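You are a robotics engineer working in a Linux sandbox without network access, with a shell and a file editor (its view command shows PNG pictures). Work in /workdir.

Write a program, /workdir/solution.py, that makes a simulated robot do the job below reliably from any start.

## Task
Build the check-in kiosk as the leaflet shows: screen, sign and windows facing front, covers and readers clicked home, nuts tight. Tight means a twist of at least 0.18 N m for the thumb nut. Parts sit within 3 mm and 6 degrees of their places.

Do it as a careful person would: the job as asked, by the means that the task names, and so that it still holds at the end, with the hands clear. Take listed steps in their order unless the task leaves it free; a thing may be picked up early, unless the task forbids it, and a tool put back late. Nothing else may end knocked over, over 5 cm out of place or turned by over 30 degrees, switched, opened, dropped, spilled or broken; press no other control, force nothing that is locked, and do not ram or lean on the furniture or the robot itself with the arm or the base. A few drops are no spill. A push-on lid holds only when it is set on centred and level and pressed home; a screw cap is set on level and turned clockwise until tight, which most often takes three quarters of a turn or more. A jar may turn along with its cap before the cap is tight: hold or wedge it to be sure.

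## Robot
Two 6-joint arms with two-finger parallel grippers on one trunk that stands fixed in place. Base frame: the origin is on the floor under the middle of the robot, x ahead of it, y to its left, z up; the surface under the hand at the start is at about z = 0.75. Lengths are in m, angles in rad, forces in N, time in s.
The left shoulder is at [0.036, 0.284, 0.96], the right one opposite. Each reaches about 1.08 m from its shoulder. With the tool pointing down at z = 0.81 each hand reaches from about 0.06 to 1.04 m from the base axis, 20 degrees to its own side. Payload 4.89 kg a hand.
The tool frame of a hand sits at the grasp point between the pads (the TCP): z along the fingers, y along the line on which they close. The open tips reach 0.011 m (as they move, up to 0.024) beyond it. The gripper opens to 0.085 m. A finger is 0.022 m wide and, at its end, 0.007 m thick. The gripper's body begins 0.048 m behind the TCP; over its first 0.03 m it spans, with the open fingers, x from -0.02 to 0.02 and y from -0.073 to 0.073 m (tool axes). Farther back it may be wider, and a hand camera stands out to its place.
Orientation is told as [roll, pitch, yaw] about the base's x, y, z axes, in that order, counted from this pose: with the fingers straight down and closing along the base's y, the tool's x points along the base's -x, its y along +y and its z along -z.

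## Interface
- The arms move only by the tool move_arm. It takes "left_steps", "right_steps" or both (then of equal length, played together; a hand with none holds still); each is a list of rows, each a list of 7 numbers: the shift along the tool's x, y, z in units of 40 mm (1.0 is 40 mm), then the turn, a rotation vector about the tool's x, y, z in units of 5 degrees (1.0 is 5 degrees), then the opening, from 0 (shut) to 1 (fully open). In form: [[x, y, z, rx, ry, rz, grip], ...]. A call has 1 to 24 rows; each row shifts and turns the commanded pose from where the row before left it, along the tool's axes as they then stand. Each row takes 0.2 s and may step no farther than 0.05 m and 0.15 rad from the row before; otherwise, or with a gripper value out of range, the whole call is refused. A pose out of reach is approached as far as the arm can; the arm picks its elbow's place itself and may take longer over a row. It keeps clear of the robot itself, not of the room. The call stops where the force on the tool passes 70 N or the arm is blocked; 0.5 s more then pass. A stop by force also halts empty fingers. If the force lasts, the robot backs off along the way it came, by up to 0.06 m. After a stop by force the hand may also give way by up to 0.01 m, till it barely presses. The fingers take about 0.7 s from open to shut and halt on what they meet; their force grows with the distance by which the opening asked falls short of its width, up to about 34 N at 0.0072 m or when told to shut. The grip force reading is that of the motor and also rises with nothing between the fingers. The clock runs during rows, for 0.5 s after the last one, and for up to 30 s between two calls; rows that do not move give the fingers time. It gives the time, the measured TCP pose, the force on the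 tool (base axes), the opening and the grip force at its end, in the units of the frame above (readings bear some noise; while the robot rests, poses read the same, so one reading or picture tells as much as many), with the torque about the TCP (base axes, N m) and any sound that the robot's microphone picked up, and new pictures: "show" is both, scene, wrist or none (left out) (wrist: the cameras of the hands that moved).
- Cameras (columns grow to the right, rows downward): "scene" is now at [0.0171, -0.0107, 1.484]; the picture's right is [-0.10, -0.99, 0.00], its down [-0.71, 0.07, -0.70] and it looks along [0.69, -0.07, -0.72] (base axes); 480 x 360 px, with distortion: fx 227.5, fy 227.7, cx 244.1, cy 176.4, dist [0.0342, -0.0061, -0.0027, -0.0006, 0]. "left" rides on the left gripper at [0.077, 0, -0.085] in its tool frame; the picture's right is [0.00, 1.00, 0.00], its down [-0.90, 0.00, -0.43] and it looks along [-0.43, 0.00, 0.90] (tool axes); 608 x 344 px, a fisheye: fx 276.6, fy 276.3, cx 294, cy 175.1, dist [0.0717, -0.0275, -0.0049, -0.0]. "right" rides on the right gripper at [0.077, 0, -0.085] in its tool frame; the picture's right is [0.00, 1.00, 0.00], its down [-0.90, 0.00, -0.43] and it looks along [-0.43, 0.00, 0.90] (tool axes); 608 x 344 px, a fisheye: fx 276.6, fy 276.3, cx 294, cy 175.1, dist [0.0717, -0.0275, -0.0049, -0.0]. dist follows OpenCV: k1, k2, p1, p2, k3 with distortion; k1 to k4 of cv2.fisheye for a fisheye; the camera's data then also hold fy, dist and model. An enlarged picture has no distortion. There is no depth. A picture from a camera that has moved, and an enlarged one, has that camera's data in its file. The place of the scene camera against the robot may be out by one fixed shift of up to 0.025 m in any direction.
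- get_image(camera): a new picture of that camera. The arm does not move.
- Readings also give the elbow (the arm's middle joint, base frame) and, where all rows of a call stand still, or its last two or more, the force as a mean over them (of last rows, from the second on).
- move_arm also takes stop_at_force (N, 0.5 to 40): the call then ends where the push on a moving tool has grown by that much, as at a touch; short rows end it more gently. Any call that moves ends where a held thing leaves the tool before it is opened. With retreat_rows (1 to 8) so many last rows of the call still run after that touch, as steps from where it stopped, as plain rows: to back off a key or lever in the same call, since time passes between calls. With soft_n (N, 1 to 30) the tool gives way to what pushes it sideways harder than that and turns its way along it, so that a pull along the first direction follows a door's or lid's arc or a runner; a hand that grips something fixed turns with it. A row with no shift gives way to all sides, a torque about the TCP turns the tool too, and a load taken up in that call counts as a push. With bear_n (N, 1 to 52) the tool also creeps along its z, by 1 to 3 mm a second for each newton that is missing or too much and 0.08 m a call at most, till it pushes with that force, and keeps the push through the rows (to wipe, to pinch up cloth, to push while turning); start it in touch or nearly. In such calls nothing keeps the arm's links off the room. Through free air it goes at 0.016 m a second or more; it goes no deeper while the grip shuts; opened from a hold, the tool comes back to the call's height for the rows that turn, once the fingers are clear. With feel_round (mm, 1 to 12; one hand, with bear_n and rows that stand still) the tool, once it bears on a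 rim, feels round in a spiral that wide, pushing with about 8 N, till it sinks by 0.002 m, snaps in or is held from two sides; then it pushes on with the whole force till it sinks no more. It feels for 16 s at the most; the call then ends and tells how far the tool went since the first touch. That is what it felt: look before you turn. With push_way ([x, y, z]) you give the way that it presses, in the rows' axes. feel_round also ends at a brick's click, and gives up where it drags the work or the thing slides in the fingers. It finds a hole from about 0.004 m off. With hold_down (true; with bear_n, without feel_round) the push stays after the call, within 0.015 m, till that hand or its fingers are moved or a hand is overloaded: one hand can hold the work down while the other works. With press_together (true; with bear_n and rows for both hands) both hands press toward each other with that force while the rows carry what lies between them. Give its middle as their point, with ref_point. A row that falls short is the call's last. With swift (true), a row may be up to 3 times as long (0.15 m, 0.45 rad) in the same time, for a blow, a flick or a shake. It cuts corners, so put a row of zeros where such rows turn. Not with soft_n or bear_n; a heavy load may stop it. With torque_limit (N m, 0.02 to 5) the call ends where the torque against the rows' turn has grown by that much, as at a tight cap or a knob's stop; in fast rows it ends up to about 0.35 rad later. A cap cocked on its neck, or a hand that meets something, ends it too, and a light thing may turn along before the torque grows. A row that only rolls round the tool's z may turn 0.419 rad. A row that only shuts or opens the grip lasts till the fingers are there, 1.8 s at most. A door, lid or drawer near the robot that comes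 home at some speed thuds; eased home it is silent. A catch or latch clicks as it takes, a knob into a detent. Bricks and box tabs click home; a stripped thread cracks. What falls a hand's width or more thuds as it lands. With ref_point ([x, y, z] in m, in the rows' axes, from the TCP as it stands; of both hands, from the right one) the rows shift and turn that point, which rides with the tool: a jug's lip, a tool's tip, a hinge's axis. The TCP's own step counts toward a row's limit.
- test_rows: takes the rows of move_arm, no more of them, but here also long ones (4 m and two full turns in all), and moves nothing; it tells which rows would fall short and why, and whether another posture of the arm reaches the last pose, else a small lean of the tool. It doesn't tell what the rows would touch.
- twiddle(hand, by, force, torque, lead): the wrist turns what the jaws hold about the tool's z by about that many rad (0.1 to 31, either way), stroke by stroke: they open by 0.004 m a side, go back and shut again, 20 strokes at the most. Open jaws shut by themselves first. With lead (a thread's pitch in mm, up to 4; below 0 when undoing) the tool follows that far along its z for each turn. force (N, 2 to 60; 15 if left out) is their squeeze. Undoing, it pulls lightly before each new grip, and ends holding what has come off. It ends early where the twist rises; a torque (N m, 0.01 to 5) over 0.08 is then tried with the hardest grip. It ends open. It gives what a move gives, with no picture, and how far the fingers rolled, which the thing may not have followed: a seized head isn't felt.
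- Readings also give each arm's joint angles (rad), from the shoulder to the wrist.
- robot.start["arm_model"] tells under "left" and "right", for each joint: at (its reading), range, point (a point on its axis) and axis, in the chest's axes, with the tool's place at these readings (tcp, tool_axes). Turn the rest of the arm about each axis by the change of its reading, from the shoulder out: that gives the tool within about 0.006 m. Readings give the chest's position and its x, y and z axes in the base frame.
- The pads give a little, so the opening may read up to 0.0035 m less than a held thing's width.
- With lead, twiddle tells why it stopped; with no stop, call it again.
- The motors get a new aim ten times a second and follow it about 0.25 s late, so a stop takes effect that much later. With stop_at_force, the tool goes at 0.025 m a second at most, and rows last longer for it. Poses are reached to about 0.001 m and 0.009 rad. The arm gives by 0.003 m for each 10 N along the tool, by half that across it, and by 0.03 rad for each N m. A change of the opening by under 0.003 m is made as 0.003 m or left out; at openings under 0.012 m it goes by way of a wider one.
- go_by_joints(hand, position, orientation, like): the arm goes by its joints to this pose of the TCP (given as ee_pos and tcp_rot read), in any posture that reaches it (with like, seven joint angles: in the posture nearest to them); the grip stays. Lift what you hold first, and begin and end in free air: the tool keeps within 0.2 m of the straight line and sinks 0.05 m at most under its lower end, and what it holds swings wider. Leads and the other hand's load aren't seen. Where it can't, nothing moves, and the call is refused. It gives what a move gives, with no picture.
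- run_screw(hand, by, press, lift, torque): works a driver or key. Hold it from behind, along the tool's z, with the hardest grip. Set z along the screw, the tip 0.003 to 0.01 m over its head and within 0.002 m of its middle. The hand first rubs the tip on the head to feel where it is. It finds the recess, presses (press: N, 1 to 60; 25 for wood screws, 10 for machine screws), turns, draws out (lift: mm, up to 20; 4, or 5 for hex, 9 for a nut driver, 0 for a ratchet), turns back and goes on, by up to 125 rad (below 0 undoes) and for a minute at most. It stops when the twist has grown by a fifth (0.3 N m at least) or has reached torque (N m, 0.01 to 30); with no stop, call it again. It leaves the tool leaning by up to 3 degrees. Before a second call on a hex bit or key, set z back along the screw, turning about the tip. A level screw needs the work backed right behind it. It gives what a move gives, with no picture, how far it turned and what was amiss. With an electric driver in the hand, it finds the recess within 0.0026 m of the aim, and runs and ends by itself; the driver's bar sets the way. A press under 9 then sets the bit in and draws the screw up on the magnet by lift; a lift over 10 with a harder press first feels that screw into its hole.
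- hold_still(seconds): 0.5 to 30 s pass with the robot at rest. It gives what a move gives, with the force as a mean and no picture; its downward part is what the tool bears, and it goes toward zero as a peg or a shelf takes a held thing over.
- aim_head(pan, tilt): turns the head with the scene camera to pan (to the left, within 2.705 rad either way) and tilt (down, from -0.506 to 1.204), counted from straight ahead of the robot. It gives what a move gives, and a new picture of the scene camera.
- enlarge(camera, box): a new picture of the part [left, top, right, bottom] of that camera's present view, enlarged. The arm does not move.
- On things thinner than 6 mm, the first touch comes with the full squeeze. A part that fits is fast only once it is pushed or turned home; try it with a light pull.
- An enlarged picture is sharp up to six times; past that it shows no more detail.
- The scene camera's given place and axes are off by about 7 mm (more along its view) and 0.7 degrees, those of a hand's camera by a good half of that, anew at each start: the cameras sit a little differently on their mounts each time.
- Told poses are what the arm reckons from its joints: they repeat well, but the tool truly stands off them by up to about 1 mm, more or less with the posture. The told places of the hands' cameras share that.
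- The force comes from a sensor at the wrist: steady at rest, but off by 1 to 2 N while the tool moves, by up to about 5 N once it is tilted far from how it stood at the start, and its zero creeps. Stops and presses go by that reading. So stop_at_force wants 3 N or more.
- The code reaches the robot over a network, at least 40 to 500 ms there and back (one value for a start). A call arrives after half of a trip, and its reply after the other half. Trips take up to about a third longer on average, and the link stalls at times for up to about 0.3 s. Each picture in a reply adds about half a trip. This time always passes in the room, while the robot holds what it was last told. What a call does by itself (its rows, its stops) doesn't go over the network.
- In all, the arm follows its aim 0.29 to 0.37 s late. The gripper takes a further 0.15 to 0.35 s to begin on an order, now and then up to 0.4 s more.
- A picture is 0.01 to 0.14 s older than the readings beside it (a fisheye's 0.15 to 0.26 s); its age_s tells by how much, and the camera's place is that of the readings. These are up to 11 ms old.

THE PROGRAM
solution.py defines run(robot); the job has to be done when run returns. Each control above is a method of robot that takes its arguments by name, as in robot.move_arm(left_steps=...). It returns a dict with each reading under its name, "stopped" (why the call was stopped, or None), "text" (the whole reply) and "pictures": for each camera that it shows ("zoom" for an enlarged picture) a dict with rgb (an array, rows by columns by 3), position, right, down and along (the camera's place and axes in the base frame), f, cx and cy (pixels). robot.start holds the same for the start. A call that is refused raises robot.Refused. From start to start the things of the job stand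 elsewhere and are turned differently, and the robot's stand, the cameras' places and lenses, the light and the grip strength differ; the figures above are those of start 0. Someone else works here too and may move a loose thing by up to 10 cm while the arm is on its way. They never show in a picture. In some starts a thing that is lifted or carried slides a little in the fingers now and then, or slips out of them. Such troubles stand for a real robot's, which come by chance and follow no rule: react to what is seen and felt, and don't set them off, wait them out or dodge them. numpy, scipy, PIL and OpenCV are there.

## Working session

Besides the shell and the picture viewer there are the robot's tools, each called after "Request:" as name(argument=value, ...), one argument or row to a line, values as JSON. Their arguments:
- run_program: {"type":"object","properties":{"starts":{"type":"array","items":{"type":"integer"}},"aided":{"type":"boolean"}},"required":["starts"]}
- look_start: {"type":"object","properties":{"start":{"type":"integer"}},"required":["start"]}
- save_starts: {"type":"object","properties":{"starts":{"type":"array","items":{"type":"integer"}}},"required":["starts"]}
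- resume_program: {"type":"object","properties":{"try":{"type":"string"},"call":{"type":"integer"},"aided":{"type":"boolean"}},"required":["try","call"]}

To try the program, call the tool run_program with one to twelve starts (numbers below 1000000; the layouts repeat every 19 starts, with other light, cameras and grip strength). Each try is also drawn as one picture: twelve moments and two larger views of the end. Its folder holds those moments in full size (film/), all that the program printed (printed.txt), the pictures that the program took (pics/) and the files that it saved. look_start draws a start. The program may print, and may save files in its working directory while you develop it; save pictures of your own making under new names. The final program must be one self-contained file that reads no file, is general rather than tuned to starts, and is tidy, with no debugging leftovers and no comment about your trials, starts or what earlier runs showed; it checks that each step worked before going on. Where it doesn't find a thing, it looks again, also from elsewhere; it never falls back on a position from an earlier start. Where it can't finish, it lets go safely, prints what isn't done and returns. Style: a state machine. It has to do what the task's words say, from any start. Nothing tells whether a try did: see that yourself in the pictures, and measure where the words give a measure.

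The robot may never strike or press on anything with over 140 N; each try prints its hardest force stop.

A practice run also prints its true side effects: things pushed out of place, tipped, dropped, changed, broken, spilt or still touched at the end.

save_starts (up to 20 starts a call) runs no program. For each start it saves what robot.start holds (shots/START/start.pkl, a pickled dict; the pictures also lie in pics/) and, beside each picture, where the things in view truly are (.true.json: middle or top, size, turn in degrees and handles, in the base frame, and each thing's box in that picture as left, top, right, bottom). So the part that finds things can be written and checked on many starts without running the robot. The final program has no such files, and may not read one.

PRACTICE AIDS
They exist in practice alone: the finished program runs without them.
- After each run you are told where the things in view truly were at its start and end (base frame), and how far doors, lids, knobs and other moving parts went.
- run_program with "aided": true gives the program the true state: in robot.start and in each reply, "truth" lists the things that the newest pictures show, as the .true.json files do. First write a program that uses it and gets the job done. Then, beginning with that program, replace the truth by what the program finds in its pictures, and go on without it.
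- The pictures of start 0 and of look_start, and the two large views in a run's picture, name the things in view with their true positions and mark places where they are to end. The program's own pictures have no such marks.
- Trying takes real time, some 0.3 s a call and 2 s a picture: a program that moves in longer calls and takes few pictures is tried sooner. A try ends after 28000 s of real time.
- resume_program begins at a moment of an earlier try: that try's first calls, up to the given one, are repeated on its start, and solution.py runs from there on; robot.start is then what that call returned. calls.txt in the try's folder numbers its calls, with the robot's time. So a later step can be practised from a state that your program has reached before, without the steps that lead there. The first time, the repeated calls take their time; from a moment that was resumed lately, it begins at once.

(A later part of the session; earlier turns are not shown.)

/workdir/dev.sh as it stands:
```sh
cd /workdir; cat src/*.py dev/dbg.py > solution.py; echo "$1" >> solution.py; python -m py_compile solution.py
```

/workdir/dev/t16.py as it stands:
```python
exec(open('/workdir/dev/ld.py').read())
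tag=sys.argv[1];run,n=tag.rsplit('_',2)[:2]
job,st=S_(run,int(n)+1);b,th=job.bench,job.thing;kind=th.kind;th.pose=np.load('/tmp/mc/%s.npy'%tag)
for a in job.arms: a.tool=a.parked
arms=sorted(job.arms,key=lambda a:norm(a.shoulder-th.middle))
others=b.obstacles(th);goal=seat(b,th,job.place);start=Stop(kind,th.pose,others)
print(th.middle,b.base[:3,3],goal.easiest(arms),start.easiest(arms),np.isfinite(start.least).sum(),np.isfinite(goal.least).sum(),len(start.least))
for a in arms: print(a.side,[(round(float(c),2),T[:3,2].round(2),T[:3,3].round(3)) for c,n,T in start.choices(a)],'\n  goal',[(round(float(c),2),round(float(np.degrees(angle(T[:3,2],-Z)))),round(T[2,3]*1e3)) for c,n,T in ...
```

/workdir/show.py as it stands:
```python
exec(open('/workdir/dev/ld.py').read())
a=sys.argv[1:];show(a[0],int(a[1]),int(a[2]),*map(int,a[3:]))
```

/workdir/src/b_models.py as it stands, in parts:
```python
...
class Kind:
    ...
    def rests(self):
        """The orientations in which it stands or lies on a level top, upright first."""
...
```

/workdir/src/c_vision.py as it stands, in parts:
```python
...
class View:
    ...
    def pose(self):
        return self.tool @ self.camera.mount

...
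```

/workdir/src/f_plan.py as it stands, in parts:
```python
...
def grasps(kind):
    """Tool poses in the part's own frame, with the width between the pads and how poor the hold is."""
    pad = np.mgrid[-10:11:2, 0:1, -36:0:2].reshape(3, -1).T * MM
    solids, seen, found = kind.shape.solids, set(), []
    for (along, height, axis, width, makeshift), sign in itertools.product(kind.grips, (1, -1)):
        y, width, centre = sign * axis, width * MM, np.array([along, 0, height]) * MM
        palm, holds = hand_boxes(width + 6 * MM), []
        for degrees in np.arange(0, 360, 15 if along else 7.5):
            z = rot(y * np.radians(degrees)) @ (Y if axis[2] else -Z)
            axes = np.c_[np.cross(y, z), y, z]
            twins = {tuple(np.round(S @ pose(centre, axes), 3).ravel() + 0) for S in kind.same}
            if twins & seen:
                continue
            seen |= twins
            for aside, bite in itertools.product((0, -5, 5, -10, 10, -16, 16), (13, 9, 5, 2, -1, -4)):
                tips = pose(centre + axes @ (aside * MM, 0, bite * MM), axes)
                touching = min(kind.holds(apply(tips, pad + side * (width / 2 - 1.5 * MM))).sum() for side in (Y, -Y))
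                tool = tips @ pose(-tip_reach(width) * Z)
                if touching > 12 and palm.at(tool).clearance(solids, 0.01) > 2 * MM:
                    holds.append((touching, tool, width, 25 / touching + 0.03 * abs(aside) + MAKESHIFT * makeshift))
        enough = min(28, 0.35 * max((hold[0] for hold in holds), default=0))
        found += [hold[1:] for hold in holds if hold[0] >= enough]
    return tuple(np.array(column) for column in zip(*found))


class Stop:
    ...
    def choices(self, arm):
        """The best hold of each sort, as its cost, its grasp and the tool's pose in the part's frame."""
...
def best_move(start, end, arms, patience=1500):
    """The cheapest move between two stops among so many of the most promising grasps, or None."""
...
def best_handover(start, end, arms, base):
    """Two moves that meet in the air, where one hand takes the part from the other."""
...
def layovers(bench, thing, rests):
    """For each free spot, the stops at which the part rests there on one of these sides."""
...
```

```bash
cd /workdir && cat >> dev/t16.py <<'E'
lying=[R for R in kind.rests() if abs(R[2,2])<.5]
for stops in layovers(b,th,lying):
    for s in stops[::2]:
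        m=best_move(start,s,arms,150);t=time.time()
        print(s.pose[:3,3],s.pose[:3,2],bool(m),np.isfinite(s.least).sum(),[[round(T[2,3]*1e3) for c,n,T in s.choices(a)] for a in arms],m and bool(best_handover(s,goal,arms,b.base)),time.time()-t)
E
OMP_NUM_THREADS=1 python dev/t16.py 050_start66_754_9430
```

```text
[ 0.616 -0.301  0.754] [ 0.708 -0.163  0.751] 0.5178978878868231 1.8479137948619808 3 765 3303
right [(1.85, array([-0.  , -0.99,  0.13]), array([0.   , 0.022, 0.069])), (2.01, array([-0.  , -0.99, -0.13]), array([0.   , 0.022, 0.075]))] 
  goal [(0.52, 8, 82), (0.53, 8, 69), (0.68, 15, 73), (0.69, 8, 91), (0.69, 15, 79), (0.79, 15, 73), (0.8, 15, 79), (0.83, 15, 91), (0.93, 15, 91), (0.93, 8, 65), (1.32, 15, 65), (1.41, 15, 102), (1.42, 15, 65), (1.51, 15, 102), (1.82, 45, 80), (1.86, 45, 68), (1.87, 45, 80), (1.9, 45, 68), (2.1, 45, 66), (2.11, 53, 79), (2.13, 45, 94), (2.15, 45, 66), (2.15, 53, 79), (2.17, 45, 94), (2.27, 53, 67), (2.31, 53, 67), (2.37, 53, 66), (2.41, 53, 66), (2.49, 53, 92), (2.53, 53, 92), (2.68, 45, 103), (2.73, 45, 103)]
left [(1.98, array([-0.  , -0.99, -0.13]), array([0.   , 0.022, 0.075])), (2.04, array([-0.  , -0.99, -0.13]), array([0.   , 0.022, 0.075]))] 
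  goal [(0.52, 8, 82), (0.53, 8, 69), (0.68, 15, 73), (0.69, 8, 91), (0.69, 15, 79), (0.93, 15, 73), (0.96, 15, 79), (0.83, 15, 91), (0.92, 15, 91), (0.93, 8, 65), (1.32, 15, 65), (1.41, 15, 102), (1.55, 15, 65), (1.55, 15, 102), (1.82, 45, 80), (1.86, 45, 68), (1.91, 45, 80), (1.95, 45, 68), (2.1, 45, 66), (2.11, 53, 79), (2.12, 45, 94), (2.19, 45, 66), (2.2, 52, 79), (2.21, 45, 94), (2.27, 53, 67), (2.36, 52, 67), (2.37, 53, 66), (2.46, 52, 66), (2.49, 53, 92), (2.58, 52, 92), (2.68, 45, 103), (2.77, 45, 103)]
[ 0.564 -0.34   0.763] [ 0. -1.  0.] True 16 [[69, 69], []] False 0.24102163314819336
[ 0.517 -0.387  0.763] [ 1. -0.  0.] True 16 [[69, 69], []] False 0.2651631832122803
[ 0.564 -0.435  0.763] [0. 1. 0.] True 16 [[69, 69], [75, 75]] False 0.4642510414123535
[ 0.612 -0.387  0.763] [-1.  0.  0.] True 16 [[69, 69], []] False 0.32961130142211914
[ 0.565 -0.4    0.763] [ 0. -1.  0.] True 16 [[69, 69], []] False 0.27153658866882324
[ 0.517 -0.447  0.763] [ 1. -0.  0.] True 16 [[69, 69], []] False 0.2733588218688965
[ 0.565 -0.495  0.763] [0. 1. 0.] True 16 [[69, 69], []] False 0.24849367141723633
[ 0.612 -0.447  0.763] [-1.  0.  0.] True 16 [[69, 69], []] False 0.24661970138549805
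[0.55  0.15  0.763] [ 0. -1.  0.] True 16 [[69, 69], [69, 69]] False 0.48419761657714844
[0.503 0.102 0.763] [ 1. -0.  0.] True 16 [[69, 69], [69, 69]] False 0.553870677947998
[0.55  0.055 0.763] [0. 1. 0.] True 16 [[69, 69], [69, 69]] False 0.5090062618255615
[0.598 0.102 0.763] [-1.  0.  0.] True 16 [[69, 69], [69, 69]] False 0.45444703102111816
[0.58  0.21  0.763] [ 0. -1.  0.] True 16 [[69, 69], [69, 69]] False 0.47356510162353516
[0.533 0.162 0.763] [ 1. -0.  0.] True 16 [[69, 69], [69, 69]] False 0.5055060386657715
[0.58  0.115 0.763] [0. 1. 0.] True 16 [[69, 69], [69, 69]] False 0.46774983406066895
[0.628 0.162 0.763] [-1.  0.  0.] True 16 [[69, 69], [69, 69]] False 0.5159118175506592
```

```bash
cd /workdir && sed -i 's/(13, 9, 5, 2, -1, -4)):/(13, 9, 5, 3, 2, -1, -4)):/' src/f_plan.py && ./dev.sh '' && OMP_NUM_THREADS=1 python dev/t16.py 050_start66_754_9430 | tail -8; (OMP_NUM_THREADS=1 python dev/t17.py 3 300 stylus > /tmp/mc1.txt 2>&1 &); OMP_NUM_THREADS=1 timeout 470 python dev/t17.py 4 300 stylus > /tmp/mc2.txt 2>&1; cat /tmp/mc[12].txt | cut -d: -f2
```

```text
[0.55  0.15  0.763] [ 0. -1.  0.] True 70 [[28, 28, 54, 54, 72, 72, 59, 59, 33, 33, 82, 18, 82, 12], [28, 28, 54, 54, 72, 72, 59, 59, 33, 33, 82, 18, 82, 12]] True 0.17902755737304688
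[0.503 0.102 0.763] [ 1. -0.  0.] True 70 [[28, 28, 54, 54, 72, 72, 59, 59, 33, 33, 82, 18, 82, 12], [28, 28, 54, 54, 72, 72, 59, 59, 33, 33, 82, 18, 82, 12]] True 0.14272713661193848
[0.55  0.055 0.763] [0. 1. 0.] True 70 [[28, 28, 54, 54, 72, 72, 59, 59, 33, 33, 82, 18, 82, 12], [28, 28, 54, 54, 72, 72, 59, 59, 33, 33, 82, 18, 82, 12]] True 0.15698981285095215
[0.598 0.102 0.763] [-1.  0.  0.] True 70 [[28, 28, 54, 54, 72, 72, 59, 59, 33, 33, 82, 18, 82, 12], [28, 28, 54, 54, 72, 72, 59, 59, 33, 33, 82, 18, 82, 12]] True 0.12352967262268066
[0.58  0.21  0.763] [ 0. -1.  0.] True 70 [[28, 28, 54, 54, 72, 72, 59, 59, 33, 33, 82, 18, 82, 12], [28, 28, 54, 54, 72, 72, 59, 59, 33, 33, 82, 18, 82, 12]] True 0.1241769790649414
[0.533 0.162 0.763] [ 1. -0.  0.] True 70 [[28, 28, 54, 54, 72, 72, 59, 59, 33, 33, 82, 18, 82, 12], [28, 28, 54, 54, 72, 72, 59, 59, 33, 33, 82, 18, 82, 12]] True 0.12170958518981934
[0.58  0.115 0.763] [0. 1. 0.] True 70 [[28, 28, 54, 54, 72, 72, 59, 59, 33, 33, 82, 18, 82, 12], [28, 28, 54, 54, 72, 72, 59, 59, 33, 33, 82, 18, 82, 12]] True 0.13877320289611816
[0.628 0.162 0.763] [-1.  0.  0.] True 70 [[28, 28, 54, 54, 72, 72, 59, 59, 33, 33, 82, 18, 82, 12], [28, 28, 54, 54, 72, 72, 59, 59, 33, 33, 82, 18, 82, 12]] True 0.17834997177124023
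 17s hand
 19s hand
 17s hand
 17s hand
 23s hand
 21s hand
 21s hand
 21s hand
 15s hand
 16s hand
 19s hand
 37s NONE(start inf)
 20s hand
 4s direct
 24s hand
 18s hand
 21s direct
 18s hand
 25s hand
 18s hand
 23s hand
 21s hand
 20s hand
 18s hand
 22s hand
 23s direct
 30s NONE(start inf)
 41s NONE(start inf)
```

```bash
cd /workdir && ./dev.sh "CHANCE={'':0.25,'tablet':0,'stylus':0.6};SEED=21" && rm -rf runs/04[0-8]_* && df -h . | tail -1 && ps aux | grep -c "dev/t1"
```

```text
/dev/vda        252G   37G   45G  45% /
1
```

Request:
run_program(
  starts=[75,76,77,78,79,80],
  aided=true,
)

```text
start 75: the program ran to its end; ended at 2508 s after 857 calls; force stops 0; side effects: none; picture: runs/054_start75/film.png
truly, at the start (base frame, m): kiosk base middle [0.582, -0.066, 0.772], turned 71.0 degrees; ballast block middle [0.408, -0.004, 0.765], turned 69.0 degrees; ballast block middle [0.49, -0.404, 0.774], turned -121.0 degrees; power pack middle [0.411, -0.503, 0.764], turned 15.0 degrees; frame post middle [0.615, 0.358, 0.845], turned -90.0 degrees; frame post middle [0.615, 0.166, 0.845], turned -90.0 degrees; tablet sill middle [0.5, 0.262, 0.767], turned -90.0 degrees; check-in tablet middle [0.68, 0.262, 0.811], turned -90.0 degrees; frame rail middle [0.553, 0.262, 0.769], turned -90.0 degrees; header sign middle [0.615, 0.262, 0.782], turned -90.0 degrees; label roll middle [0.556, -0.49, 0.77], turned -173.0 degrees; stylus holder middle [0.8, -0.392, 0.77], turned -139.0 degrees; stylus middle [0.657, -0.282, 0.806], turned -90.0 degrees; ballast cover middle [0.435, 0.262, 0.777], turned -90.0 degrees; thumb nut middle [0.433, -0.319, 0.766], turned -90.0 degrees; thumb nut middle [0.417, -0.401, 0.766], turned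 173.0 degrees
truly, at the end (base frame, m): kiosk base middle [0.582, -0.066, 0.772], turned 71.0 degrees; ballast block middle [0.496, -0.111, 0.779], turned 71.0 degrees; ballast block middle [0.54, 0.022, 0.779], turned -109.0 degrees; power pack middle [0.518, -0.045, 0.779], turned 71.0 degrees; frame post middle [0.611, 0.021, 0.85], turned 71.0 degrees; frame post middle [0.553, -0.153, 0.85], turned -109.0 degrees; tablet sill middle [0.582, -0.067, 0.8], turned -109.0 degrees; check-in tablet middle [0.582, -0.067, 0.86], turned 71.0 degrees; frame rail middle [0.582, -0.067, 0.924], turned -108.0 degrees; header sign middle [0.582, -0.067, 0.949], turned 72.0 degrees; label roll middle [0.616, -0.177, 0.783], turned 65.0 degrees; stylus holder middle [0.677, 0.008, 0.784], turned -19.0 degrees; stylus middle [0.678, 0.006, 0.816], turned 127.0 degrees; ballast cover middle [0.518, -0.045, 0.782], turned -109.0 degrees; thumb nut middle [0.553, -0.153, 0.933], turned -109.0 degrees; thumb nut middle [0.611, 0.021, 0.933], turned -164.0 degrees
['240 post LO PL AP GR LI CA SE LO SE LO PL AP GR LI CA AL EN PR RE CH ', '630 orange reader LO PL AP GR LI LO PL PU LO PL AP GR LI CA LA LO PL AP GR LI CA AL EN PR RE CH ', '780 stylus LO PL AP GR LI CA SE LO PL AP GR LO PL AP GR LI CA AL EN PR RE CH ']
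['drop post', 'drop sign', 'drop stylus'] ['258 MOVED frame post [0.578, -0.02, 0.85] from [0.615, 0.166, 0.845]', '799 MOVED stylus [0.685, -0.216, 0.761] from [0.657, -0.282, 0.806]']
END t=2507 real=2286 cpu=551

start 76: the program ran to its end; ended at 1739 s after 713 calls; force stops 0; side effects: none; picture: runs/054_start76/film.png
truly, at the start (base frame, m): kiosk base middle [0.702, -0.128, 0.772], turned -177.0 degrees; ballast block middle [0.645, -0.625, 0.765], turned -55.0 degrees; ballast block middle [0.714, -0.477, 0.774], turned 105.0 degrees; power pack middle [0.561, -0.276, 0.772], turned 31.0 degrees; frame post middle [0.765, 0.308, 0.845], turned -90.0 degrees; frame post middle [0.765, 0.116, 0.845], turned -90.0 degrees; tablet sill middle [0.612, 0.381, 0.758], turned 163.0 degrees; check-in tablet middle [0.83, 0.212, 0.811], turned -90.0 degrees; frame rail middle [0.703, 0.212, 0.769], turned -90.0 degrees; header sign middle [0.765, 0.212, 0.782], turned -90.0 degrees; label roll middle [0.724, -0.568, 0.764], turned 51.0 degrees; stylus holder middle [0.874, -0.294, 0.761], turned -165.0 degrees; stylus middle [0.794, -0.323, 0.806], turned -88.0 degrees; ballast cover middle [0.598, 0.179, 0.777], turned -107.0 degrees; thumb nut middle [0.571, -0.364, 0.766], turned -88.0 degrees; thumb nut middle [0.556, -0.424, 0.766], turned -116.0 degrees
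truly, at the end (base frame, m): kiosk base middle [0.702, -0.128, 0.772], turned -177.0 degrees; ballast block middle [0.636, -0.199, 0.779], turned 3.0 degrees; ballast block middle [0.776, -0.192, 0.779], turned -177.0 degrees; power pack middle [0.706, -0.196, 0.779], turned 4.0 degrees; frame post middle [0.611, -0.133, 0.85], turned -177.0 degrees; frame post middle [0.794, -0.123, 0.85], turned -177.0 degrees; tablet sill middle [0.703, -0.128, 0.8], turned 3.0 degrees; check-in tablet middle [0.703, -0.129, 0.86], turned -177.0 degrees; frame rail middle [0.703, -0.128, 0.924], turned 3.0 degrees; header sign middle [0.765, 0.212, 0.782], turned -90.0 degrees; label roll middle [0.724, -0.568, 0.764], turned 51.0 degrees; stylus holder middle [0.874, -0.294, 0.761], turned -165.0 degrees; stylus middle [0.794, -0.323, 0.806], turned -88.0 degrees; ballast cover middle [0.706, -0.196, 0.782], turned -177.0 degrees; thumb nut middle [0.765, -0.14, 0.771], turned -89.0 degrees; thumb nut middle [0.556, -0.424, 0.766], turned -116.0 degrees
Not done: thumb nut, thumb nut, sign, stylus holder, label roll, orange reader, blue reader, printer cover, stylus
['302 sill LO PL AP GR LI CA SE LO PL AP GR LI CA HA CA AL TH PR RE CH ']
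['drop ballas', 'drop sill', 'drop thumb '] ['321 MOVED tablet sill [0.647, 0.065, 0.767] from [0.612, 0.381, 0.758]', '488 MOVED thumb nut [0.765, -0.14, 0.771] from [0.556, -0.424, 0.766]']
END t=1738 real=2118 cpu=720

start 77: the program ran to its end; ended at 2318 s after 872 calls; force stops 0; side effects: none; picture: runs/054_start77/film.png
truly, at the start (base frame, m): kiosk base middle [0.702, 0.069, 0.772], turned -95.0 degrees; ballast block middle [0.523, -0.026, 0.765], turned 16.0 degrees; ballast block middle [0.632, -0.41, 0.769], turned 46.0 degrees; power pack middle [0.478, -0.299, 0.765], turned 73.0 degrees; frame post middle [0.715, 0.458, 0.845], turned -90.0 degrees; frame post middle [0.715, 0.266, 0.845], turned -90.0 degrees; tablet sill middle [0.6, 0.362, 0.767], turned -90.0 degrees; check-in tablet middle [0.78, 0.362, 0.811], turned -90.0 degrees; frame rail middle [0.653, 0.362, 0.769], turned -90.0 degrees; header sign middle [0.715, 0.362, 0.782], turned -90.0 degrees; label roll middle [0.51, -0.101, 0.764], turned -46.0 degrees; stylus holder middle [0.72, -0.113, 0.77], turned -18.0 degrees; stylus middle [0.767, -0.187, 0.806], turned -90.0 degrees; ballast cover middle [0.535, 0.362, 0.777], turned -90.0 degrees; thumb nut middle [0.543, -0.222, 0.766], turned -90.0 degrees; thumb nut middle [0.543, -0.302, 0.766], turned -90.0 degrees
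truly, at the end (base frame, m): kiosk base middle [0.702, 0.069, 0.772], turned -95.0 degrees; ballast block middle [0.775, 0.134, 0.779], turned 85.0 degrees; frame post middle [0.695, -0.022, 0.85], turned 85.0 degrees; frame post middle [0.71, 0.161, 0.85], turned -95.0 degrees; tablet sill middle [0.702, 0.07, 0.8], turned 85.0 degrees; check-in tablet middle [0.702, 0.07, 0.86], turned -95.0 degrees; frame rail middle [0.702, 0.069, 0.924], turned 86.0 degrees; header sign middle [0.702, 0.069, 0.949], turned -94.0 degrees; label roll middle [0.645, 0.168, 0.783], turned -90.0 degrees; stylus holder middle [0.629, -0.025, 0.784], turned -95.0 degrees; stylus middle [0.629, -0.025, 0.815], turned -18.0 degrees; ballast cover middle [0.77, 0.064, 0.782], turned 85.0 degrees; thumb nut middle [0.71, 0.161, 0.933], turned -97.0 degrees; thumb nut middle [0.695, -0.022, 0.933], turned -88.0 degrees; printer cover middle [0.644, 0.168, 0.784], turned -95.0 degrees; card reader middle [0.638, 0.097, 0.788], turned -95.0 degrees
['585 label roll LO PL AP LO SE LO PL AP GR LI CA AL EN PR RE CH ', '725 printer cover LO PL AP GR LI CA CA SE LO PL LO PL AP GR LI CA AL EN PR RE CH ', '795 stylus LO PL AP GR LI CA SE LO PL AP GR LI CA HA CA AL EN PR RE CH ']
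['drop post', 'drop sign', 'drop stylus'] ['239 MOVED frame post [0.711, 0.196, 0.85] from [0.715, 0.266, 0.845]', '593 MOVED label roll [0.549, -0.025, 0.764] from [0.51, -0.101, 0.764]', '813 MOVED stylus [0.746, -0.284, 0.764] from [0.767, -0.187, 0.806]']
END t=2318 real=2462 cpu=717

start 78: the program ran to its end; ended at 2383 s after 861 calls; force stops 0; side effects: none; picture: runs/054_start78/film.png
truly, at the start (base frame, m): kiosk base middle [0.74, -0.025, 0.772], turned 178.0 degrees; ballast block middle [0.595, -0.483, 0.765], turned -115.0 degrees; ballast block middle [0.557, -0.146, 0.765], turned -51.0 degrees; power pack middle [0.715, -0.52, 0.765], turned 134.0 degrees; frame post middle [0.763, 0.37, 0.845], turned -90.0 degrees; frame post middle [0.764, 0.179, 0.845], turned -90.0 degrees; tablet sill middle [0.648, 0.274, 0.767], turned -90.0 degrees; check-in tablet middle [0.828, 0.275, 0.811], turned -90.0 degrees; frame rail middle [0.702, 0.274, 0.769], turned -90.0 degrees; header sign middle [0.763, 0.275, 0.782], turned -90.0 degrees; label roll middle [0.645, -0.172, 0.764], turned 16.0 degrees; stylus holder middle [0.853, -0.275, 0.779], turned -123.0 degrees; stylus middle [0.817, -0.237, 0.806], turned -90.0 degrees; ballast cover middle [0.583, 0.274, 0.777], turned -90.0 degrees; thumb nut middle [0.593, -0.272, 0.766], turned -90.0 degrees; thumb nut middle [0.587, -0.346, 0.766], turned 77.0 degrees
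truly, at the end (base frame, m): kiosk base middle [0.74, -0.025, 0.772], turned 178.0 degrees; ballast block middle [0.808, -0.095, 0.779], turned -1.0 degrees; frame post middle [0.648, -0.023, 0.85], turned -2.0 degrees; frame post middle [0.832, -0.028, 0.85], turned -2.0 degrees; tablet sill middle [0.74, -0.025, 0.8], turned -2.0 degrees; check-in tablet middle [0.74, -0.025, 0.86], turned 179.0 degrees; frame rail middle [0.741, -0.026, 0.924], turned -1.0 degrees; header sign middle [0.74, -0.026, 0.949], turned 179.0 degrees; label roll middle [0.836, 0.038, 0.783], turned 10.0 degrees; stylus holder middle [0.642, 0.043, 0.784], turned 178.0 degrees; stylus middle [0.642, 0.043, 0.815], turned 29.0 degrees; ballast cover middle [0.738, -0.093, 0.782], turned -1.0 degrees; thumb nut middle [0.832, -0.028, 0.933], turned -123.0 degrees; thumb nut middle [0.648, -0.023, 0.933], turned 36.0 degrees; printer cover middle [0.836, 0.038, 0.784], turned 179.0 degrees; card reader middle [0.764, 0.04, 0.788], turned 178.0 degrees
['267 post LO PL AP GR LI CA LO SE LO PL AP GR LI CA AL EN PR RE CH ']
['drop ballas', '165 OFF ballast block [ 1.1 -1.   1.1] tilt 179/0', 'drop post', 'drop rail', 'drop sign', 'drop stylus', 'drop label ', 'drop stylus'] ['432 MOVED frame rail [0.71, 0.2, 0.769] from [0.702, 0.274, 0.769]']
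END t=2383 real=2374 cpu=643

start 79: the program ran to its end; ended at 1895 s after 758 calls; force stops 0; side effects: none; picture: runs/054_start79/film.png
truly, at the start (base frame, m): kiosk base middle [0.742, -0.027, 0.772], turned -100.0 degrees; ballast block middle [0.632, -0.503, 0.765], turned -80.0 degrees; ballast block middle [0.739, -0.384, 0.774], turned -21.0 degrees; power pack middle [0.53, -0.223, 0.765], turned 84.0 degrees; frame post middle [0.765, 0.408, 0.845], turned -90.0 degrees; frame post middle [0.765, 0.216, 0.845], turned -90.0 degrees; tablet sill middle [0.524, 0.209, 0.758], turned 92.0 degrees; check-in tablet middle [0.83, 0.312, 0.811], turned -90.0 degrees; frame rail middle [0.703, 0.312, 0.769], turned -90.0 degrees; header sign middle [0.765, 0.312, 0.782], turned -90.0 degrees; label roll middle [0.576, -0.084, 0.764], turned 43.0 degrees; stylus holder middle [0.894, -0.375, 0.77], turned 157.0 degrees; stylus middle [0.817, -0.237, 0.806], turned -90.0 degrees; ballast cover middle [0.585, 0.312, 0.777], turned -90.0 degrees; thumb nut middle [0.61, -0.274, 0.766], turned -171.0 degrees; thumb nut middle [0.593, -0.352, 0.766], turned -90.0 degrees
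truly, at the end (base frame, m): kiosk base middle [0.742, -0.027, 0.772], turned -100.0 degrees; ballast block middle [0.797, -0.107, 0.779], turned 80.0 degrees; ballast block middle [0.821, 0.03, 0.779], turned 80.0 degrees; power pack middle [0.809, -0.039, 0.779], turned 80.0 degrees; frame post middle [0.726, -0.117, 0.85], turned 80.0 degrees; frame post middle [0.758, 0.064, 0.85], turned -100.0 degrees; tablet sill middle [0.742, -0.026, 0.8], turned 80.0 degrees; check-in tablet middle [0.742, -0.027, 0.86], turned -100.0 degrees; frame rail middle [0.743, -0.026, 0.924], turned 80.0 degrees; header sign middle [0.761, 0.311, 0.782], turned -90.0 degrees; label roll middle [0.576, -0.084, 0.764], turned 43.0 degrees; stylus holder middle [0.894, -0.375, 0.77], turned 157.0 degrees; stylus middle [0.817, -0.237, 0.806], turned -90.0 degrees; ballast cover middle [0.809, -0.038, 0.782], turned 80.0 degrees; thumb nut middle [0.61, -0.274, 0.766], turned -171.0 degrees; thumb nut middle [0.593, -0.352, 0.766], turned -90.0 degrees
Not done: thumb nut, thumb nut, sign, stylus holder, label roll, orange reader, blue reader, printer cover, stylus
['131 ballast block LO PL AP GR LI CA LO PL AP GR LI LO PL AP GR LI CA AL EN PR RE CH ', '403 rail LO PL AP GR LI CA SE LO PL AP GR LI CA HA CA AL TH PR RE CH ']
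['drop ballas', 'drop post', 'drop rail'] ['421 MOVED frame rail [0.717, 0.191, 0.783] from [0.703, 0.312, 0.769]', '421 MOVED header sign [0.761, 0.311, 0.782] from [0.765, 0.312, 0.782]']
END t=1895 real=2395 cpu=913

start 80: the program ran to its end; ended at 2791 s after 918 calls; force stops 0; side effects: none; picture: runs/054_start80/film.png
truly, at the start (base frame, m): kiosk base middle [0.723, -0.002, 0.772], turned 92.0 degrees; ballast block middle [0.562, -0.059, 0.765], turned -22.0 degrees; ballast block middle [0.762, -0.412, 0.774], turned -21.0 degrees; power pack middle [0.628, -0.415, 0.774], turned 135.0 degrees; frame post middle [0.765, 0.408, 0.845], turned -90.0 degrees; frame post middle [0.765, 0.216, 0.845], turned -90.0 degrees; tablet sill middle [0.65, 0.312, 0.767], turned -90.0 degrees; check-in tablet middle [0.83, 0.312, 0.811], turned -90.0 degrees; frame rail middle [0.703, 0.312, 0.769], turned -90.0 degrees; header sign middle [0.765, 0.312, 0.782], turned -90.0 degrees; label roll middle [0.543, -0.126, 0.764], turned -44.0 degrees; stylus holder middle [0.795, -0.352, 0.779], turned 35.0 degrees; stylus middle [0.817, -0.237, 0.806], turned -90.0 degrees; ballast cover middle [0.585, 0.312, 0.777], turned -90.0 degrees; thumb nut middle [0.577, -0.285, 0.766], turned -178.0 degrees; thumb nut middle [0.593, -0.352, 0.766], turned -90.0 degrees
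truly, at the end (base frame, m): kiosk base middle [0.723, -0.002, 0.772], turned 92.0 degrees; ballast block middle [0.657, -0.074, 0.779], turned 91.0 degrees; ballast block middle [0.652, 0.066, 0.779], turned 93.0 degrees; power pack middle [0.655, -0.005, 0.779], turned -88.0 degrees; frame post middle [0.719, 0.09, 0.85], turned 92.0 degrees; frame post middle [0.726, -0.093, 0.85], turned -88.0 degrees; tablet sill middle [0.723, -0.001, 0.8], turned 92.0 degrees; check-in tablet middle [0.722, -0.002, 0.86], turned 92.0 degrees; frame rail middle [0.722, -0.002, 0.924], turned 92.0 degrees; header sign middle [0.697, -0.011, 0.784], turned 92.0 degrees; label roll middle [0.793, -0.093, 0.783], turned 123.0 degrees; stylus holder middle [0.785, 0.101, 0.784], turned -88.0 degrees; stylus middle [0.784, 0.1, 0.816], turned -109.0 degrees; ballast cover middle [0.655, -0.004, 0.782], turned 92.0 degrees; thumb nut middle [0.726, -0.093, 0.933], turned 166.0 degrees; thumb nut middle [0.719, 0.09, 0.933], turned -81.0 degrees
['395 rail LO PL AP LO SE LO PL AP GR LI CA AL TH PR RE CH ', '716 blue reader LO PL AP GR LI CA HA CA AL EN PR BA AL BA RE CH LO PL LO PL AP GR LI CA LA LO PL AP GR LI CA HA CA AL EN PR RE CH ']
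['drop ballas', 'drop thumb ', 'drop orange'] ['180 MOVED ballast block [0.724, -0.167, 0.765] from [0.762, -0.412, 0.774]', '403 MOVED frame rail [0.629, 0.318, 0.769] from [0.703, 0.312, 0.769]', '769 MOVED frame rail [0.717, -0.002, 0.925] from [0.722, -0.002, 0.924]', '769 MOVED header sign [0.717, -0.002, 0.949] from [0.723, -0.002, 0.949]']
END t=2790 real=2735 cpu=831
```

```bash
cd /workdir && grep -n "====" runs/054_start79/log.txt | tail -2; awk '/==== thumb nut/{f=1} f' runs/054_start79/log.txt | cut -c1-200 | head -70
```

```text
185:403 NEXT ==== rail t=874 real=1171 cpu=302
231:488 NEXT ==== thumb nut t=1101 real=1415 cpu=418
488 NEXT ==== thumb nut t=1101 real=1415 cpu=418
488 LOOK 
496 SEARCH found [ 0.789 -0.016  0.795] up [-0.009 -0.984 -0.179]
504 LOOK 
510 SEARCH found [0.791 0.017 0.794] up [-0.007  0.989  0.148]
510 LOOK 
517 SEARCH found [0.79 0.04 0.79] up [-0.013 -0.996  0.086]
532 LOOK [ 5.9  5.6 28.7] [ 32.6 176.1   6.2]
539 PLAN left cost 2.5 w 27 tilt 27 14 final False
539 APPROACH [0. 0. 0.] [0. 0. 0.]
542 LOOK [-15.6  19.5  61.3] [ -25.4 -139.3   94.9]
547 PLAN left cost 1.8 w 27 tilt 16 7 final False
547 APPROACH [0. 0. 0.] [0. 0. 0.]
550 LOOK [-6.3 -0.  -2.8] [-20.1  -2.2   1.3]
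557 PLAN left cost 3.0 w 27 tilt 15 14 final False
557 APPROACH [0. 0. 0.] [0. 0. 0.]
560 LOOK [  0.8 -25.1  31.9] [  0.   -0.  179.6]
567 PLAN left cost 2.1 w 27 tilt 0 0 final False
567 APPROACH [0. 0. 0.] [0. 0. 0.]
570 LOOK 
577 SEARCH found [ 1.031 -0.504  0.772] up [-0.042  0.973  0.227]
577 LOOK 
584 SEARCH found [0.772 0.036 0.826] up [-0.005 -0.949  0.317]
649 LOOK [ 4.8 17.8 34.1] [ 12.7 -24.6  -9.1]
655 PLAN left cost 3.1 w 27 tilt 22 22 final False
655 APPROACH [0. 0. 0.] [0. 0. 0.]
658 LOOK 
665 SEARCH found [0.791 0.06  0.814] up [-0.014  0.985  0.173]
665 LOOK [ 5.1 -9.8 10.1] [ -26.4 -172.7  -22.9]
671 PLAN left cost 1.7 w 27 tilt 16 14 final False
671 APPROACH [0. 0. 0.] [0. 0. 0.]
674 LOOK 
681 SEARCH found [ 0.773 -0.048  0.821] up [ 0.003 -0.989  0.146]
746 LOOK [-33.2  33.8 -37.9] [21.4 -3.2  3.3]
750 PLAN 
750 PUSH 
750 SEARCH found [0.783 0.003 0.816] up [ 0.01  -0.984  0.181]
750 LOOK 
757 SEARCH 
757 GIVE_UP 
757 FINISH 
```

```bash
cd /workdir && awk '/==== blue reader/{f=1} /==== printer/{f=0} f' runs/054_start80/log.txt | cut -c1-190 | head -90
```

```text
716 NEXT ==== blue reader t=2135 real=2300 cpu=659
716 LOOK [-0.3  1.3  9. ] [180.    0.2   0. ]
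725 PLAN right cost 3.2 w 24 tilt 45 67 final False HAND
725 APPROACH [ 0.  -0.1  0. ] [-0.   0.  -0.1]
729 GRASP 
732 LIFT 
733 CARRY 
    #736 move  h=-106.0 F=[-4.8 -2.   3.2] M=[ 0.49 -0.3   0.62] w=84.7  
    #737 move  h=-7.8 F=[-4.3 -2.7  3.9] M=[ 0.55 -0.24  0.62] w=84.7  
    #738 move  h=0.2 F=[-4.8 -2.3  3.5] M=[ 0.55 -0.24  0.63] w=60.0  
    follow 0.46>0.36/51 0.42>0.53/157 [-0.2  0.5 -0.5] [-0.1  0.3 -0.2] kiosk 0.66/59 0.00/0
    #741 move  h=-1.4 F=[-5.1 -2.3  3.9] M=[ 0.6  -0.26  0.69] w=60.0  
    #742 move stop_at_force=5 h=-21.1 F=[-5.1 -2.1  3.6] M=[ 0.52 -0.25  0.69] w=60.0  
    #743 move  h=0.8 F=[-4.8 -1.3  3.5] M=[ 0.42 -0.26  0.63] w=44.1  
    #744 move  h=0.7 F=[-4.   0.7  1. ] M=[-0.17 -0.18 -0.5 ] w=40.1  
    #745 move  h=23.5 F=[-4.7  0.5  0.6] M=[-0.1  -0.21 -0.56] w=40.1  
735 HAND_OVER 
745 CARRY 
    follow 0.34>0.46/123 0.50>0.69/104 [ 0.7  0.4 -0.6] [-0.   2.6  0.1] kiosk 0.69/481 0.66/310
    follow 0.42>0.43/122 0.64>0.66/104 [ 0.   0.2 -0. ] [-0.  -0.   0.1] kiosk 0.66/159 0.64/293
748 ALIGN  base [-0.4 -0.7  0.1] [0.  0.  0.1]
    #758 move  h=7.0 F=[-0.2  0.6  1.4] M=[-0.06 -0.03  0.04] w=44.1  
757 ENTER 
    #759 move stop_at_force=8 h=2.4 F=[0.  0.5 1.2] M=[-0.05 -0.02  0.05] w=44.1  
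    #760 move bear_n=34 h=-0.9 F=[-6.3  2.3 26. ] M=[-0.06  0.2   0.06] w=44.1  
    #761 move bear_n=48 h=-15.1 F=[-4.3  1.6 38.4] M=[0.35 0.09 0.05] w=44.1  
758 PRESS 
761 BACK_OUT 
    follow 0.21>0.50/115 0.23>0.30/20 [ -4.1  -0.1 -13.7] [ -0.  -22.9   0.1] kiosk 0.70/487 0.67/416
    769 MOVED frame rail [0.717, -0.002, 0.925] from [0.722, -0.002, 0.924]
    769 MOVED header sign [0.717, -0.002, 0.949] from [0.723, -0.002, 0.949]
    769 MOVED thumb nut [0.722, -0.093, 0.934] from [0.72, 0.09, 0.933]
    769 MOVED thumb nut [0.714, 0.09, 0.934] from [0.722, -0.093, 0.934]
    follow 0.45>0.57/50 0.23>0.32/51 [-1.  -0.   3.3] [  0.  -22.7   0.1] kiosk 0.55/138 0.64/380
    #771 move  h=87.2 F=[33.7  5.6 52.9] M=[ 0.15  1.07 -0.18] w=44.1 6 (left hand): the arm was blocked (hand on something outsid 
763 ALIGN  base [-0.5  0.3 -0. ] [ 0.   0.  -0.1]
    #773 move stop_at_force=12 h=97.5 F=[16.4 -1.   5.4] M=[ 0.1   0.41 -0.04] w=44.1 3 (left hand): TOUCH's line, as far along as the tool got 
    #774 move bear_n=34 h=84.7 F=[10.  -1.6 19.4] M=[ 0.7   3.39 -0.28] w=44.1  thud
771 BACK_OUT 
774 RELEASE 
    777 MOVED header sign [0.697, -0.011, 0.784] from [0.717, -0.002, 0.949]
776 CHECK  base [-0.9  0.1 -0. ] [ 0.  0. -0.]
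    in_place False [  9.1 -22.9  -4.1] [-114.1   19.4 -107. ]
779 LOOK [  8.7 -23.2  -2.8] [-113.4   20.1 -106.5]
787 PLAN right cost 3.4 w 44 tilt 32 14 final False
    in_place False [  9.2 -23.2  -3.7] [-118.3   15.1 -104.5]
787 LOOK [ 0.1 -0.3  0.4] [-3.   2.8  2.3]
792 PLAN right cost 2.7 w 44 tilt 28 7 final False
792 APPROACH [0.2 0.1 0.4] [-0.5 -1.6 -0.2]
795 GRASP 
798 LIFT 
799 CARRY 
    #803 move stop_at_force=3 h=1.8 F=[ 0.4 -0.7  0.2] M=[0.09 0.01 0.  ] w=44.1 13 (right hand): TOUCH's line, as far along as the tool got 
801 LAY_DOWN 
805 LOOK [-0.1 -0.3 -2.2] [-0.   0.3  0.5]
812 PLAN right cost 4.0 w 44 tilt 22 55 final False HAND
812 APPROACH [-0.2 -0.1  0.2] [0.  0.  0.1]
816 GRASP 
819 LIFT 
820 CARRY 
    #822 move  h=-179.5 F=[-2.7 -2.   2.8] M=[ 0.26 -0.15  0.44] w=84.7  
    #823 move  h=1.0 F=[-3.4 -1.   2.3] M=[ 0.28 -0.13  0.43] w=60.0  
    follow 0.74>0.70/134 0.77>0.80/176 [-0.3 -0.1 -0.1] [-0.  -0.2  0. ] kiosk 0.47/181 0.31/162
    #826 move  h=-0.2 F=[-3.7 -1.5  2.3] M=[ 0.31 -0.16  0.48] w=60.0  
    #827 move stop_at_force=5 h=-32.9 F=[-3.4 -1.4  2.5] M=[ 0.32 -0.14  0.44] w=60.0  
    #828 move  h=1.0 F=[-3.7 -1.1  2.6] M=[ 0.25 -0.09  0.69] w=44.1  
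    #829 move  h=0.9 F=[-2.3 -0.5  0.6] M=[-0.05 -0.15 -0.23] w=60.0  
    #830 move  h=34.8 F=[-2.2 -0.1  0.8] M=[-0.14 -0.1  -0.23] w=60.0  
821 HAND_OVER 
830 CARRY 
    follow 0.74>0.78/154 0.47>0.71/171 [ 0.5  0.2 -1.5] [-0.1  1.  -0.1] kiosk 0.68/542 0.68/395
    follow 0.65>0.70/154 0.65>0.69/166 [ 0.3  0.2 -0.2] [-0.  -0.1 -0. ] kiosk 0.65/151 0.67/415
834 ALIGN  base [ 1.  -0.1  0.4] [ 0.   0.1 -0. ]
    #844 move  h=6.9 F=[0.7 0.8 0.7] M=[-0.15  0.16  0.06] w=44.1  
843 ENTER 
    #845 move stop_at_force=8 h=2.2 F=[0.7 0.9 0.9] M=[-0.15  0.17  0.06] w=44.1  
    #846 move bear_n=34 h=-0.8 F=[-7.3  4.3 25.6] M=[-0.01  0.4   0.06] w=44.1  snap
844 PRESS 
846 RELEASE 
    in_place True [-0.7 -0.1  0. ] [-0.2 -0.3 -0.6]
848 CHECK  base [-0.  -0.   0.6] [ 0.  -0.   0.1]
```

```bash
cd /workdir && python show.py 054_start79 488 503 420 4 && cp v/a.png v/b.png && python show.py 054_start80 748 778 420 4
```

```text
(no output)
```

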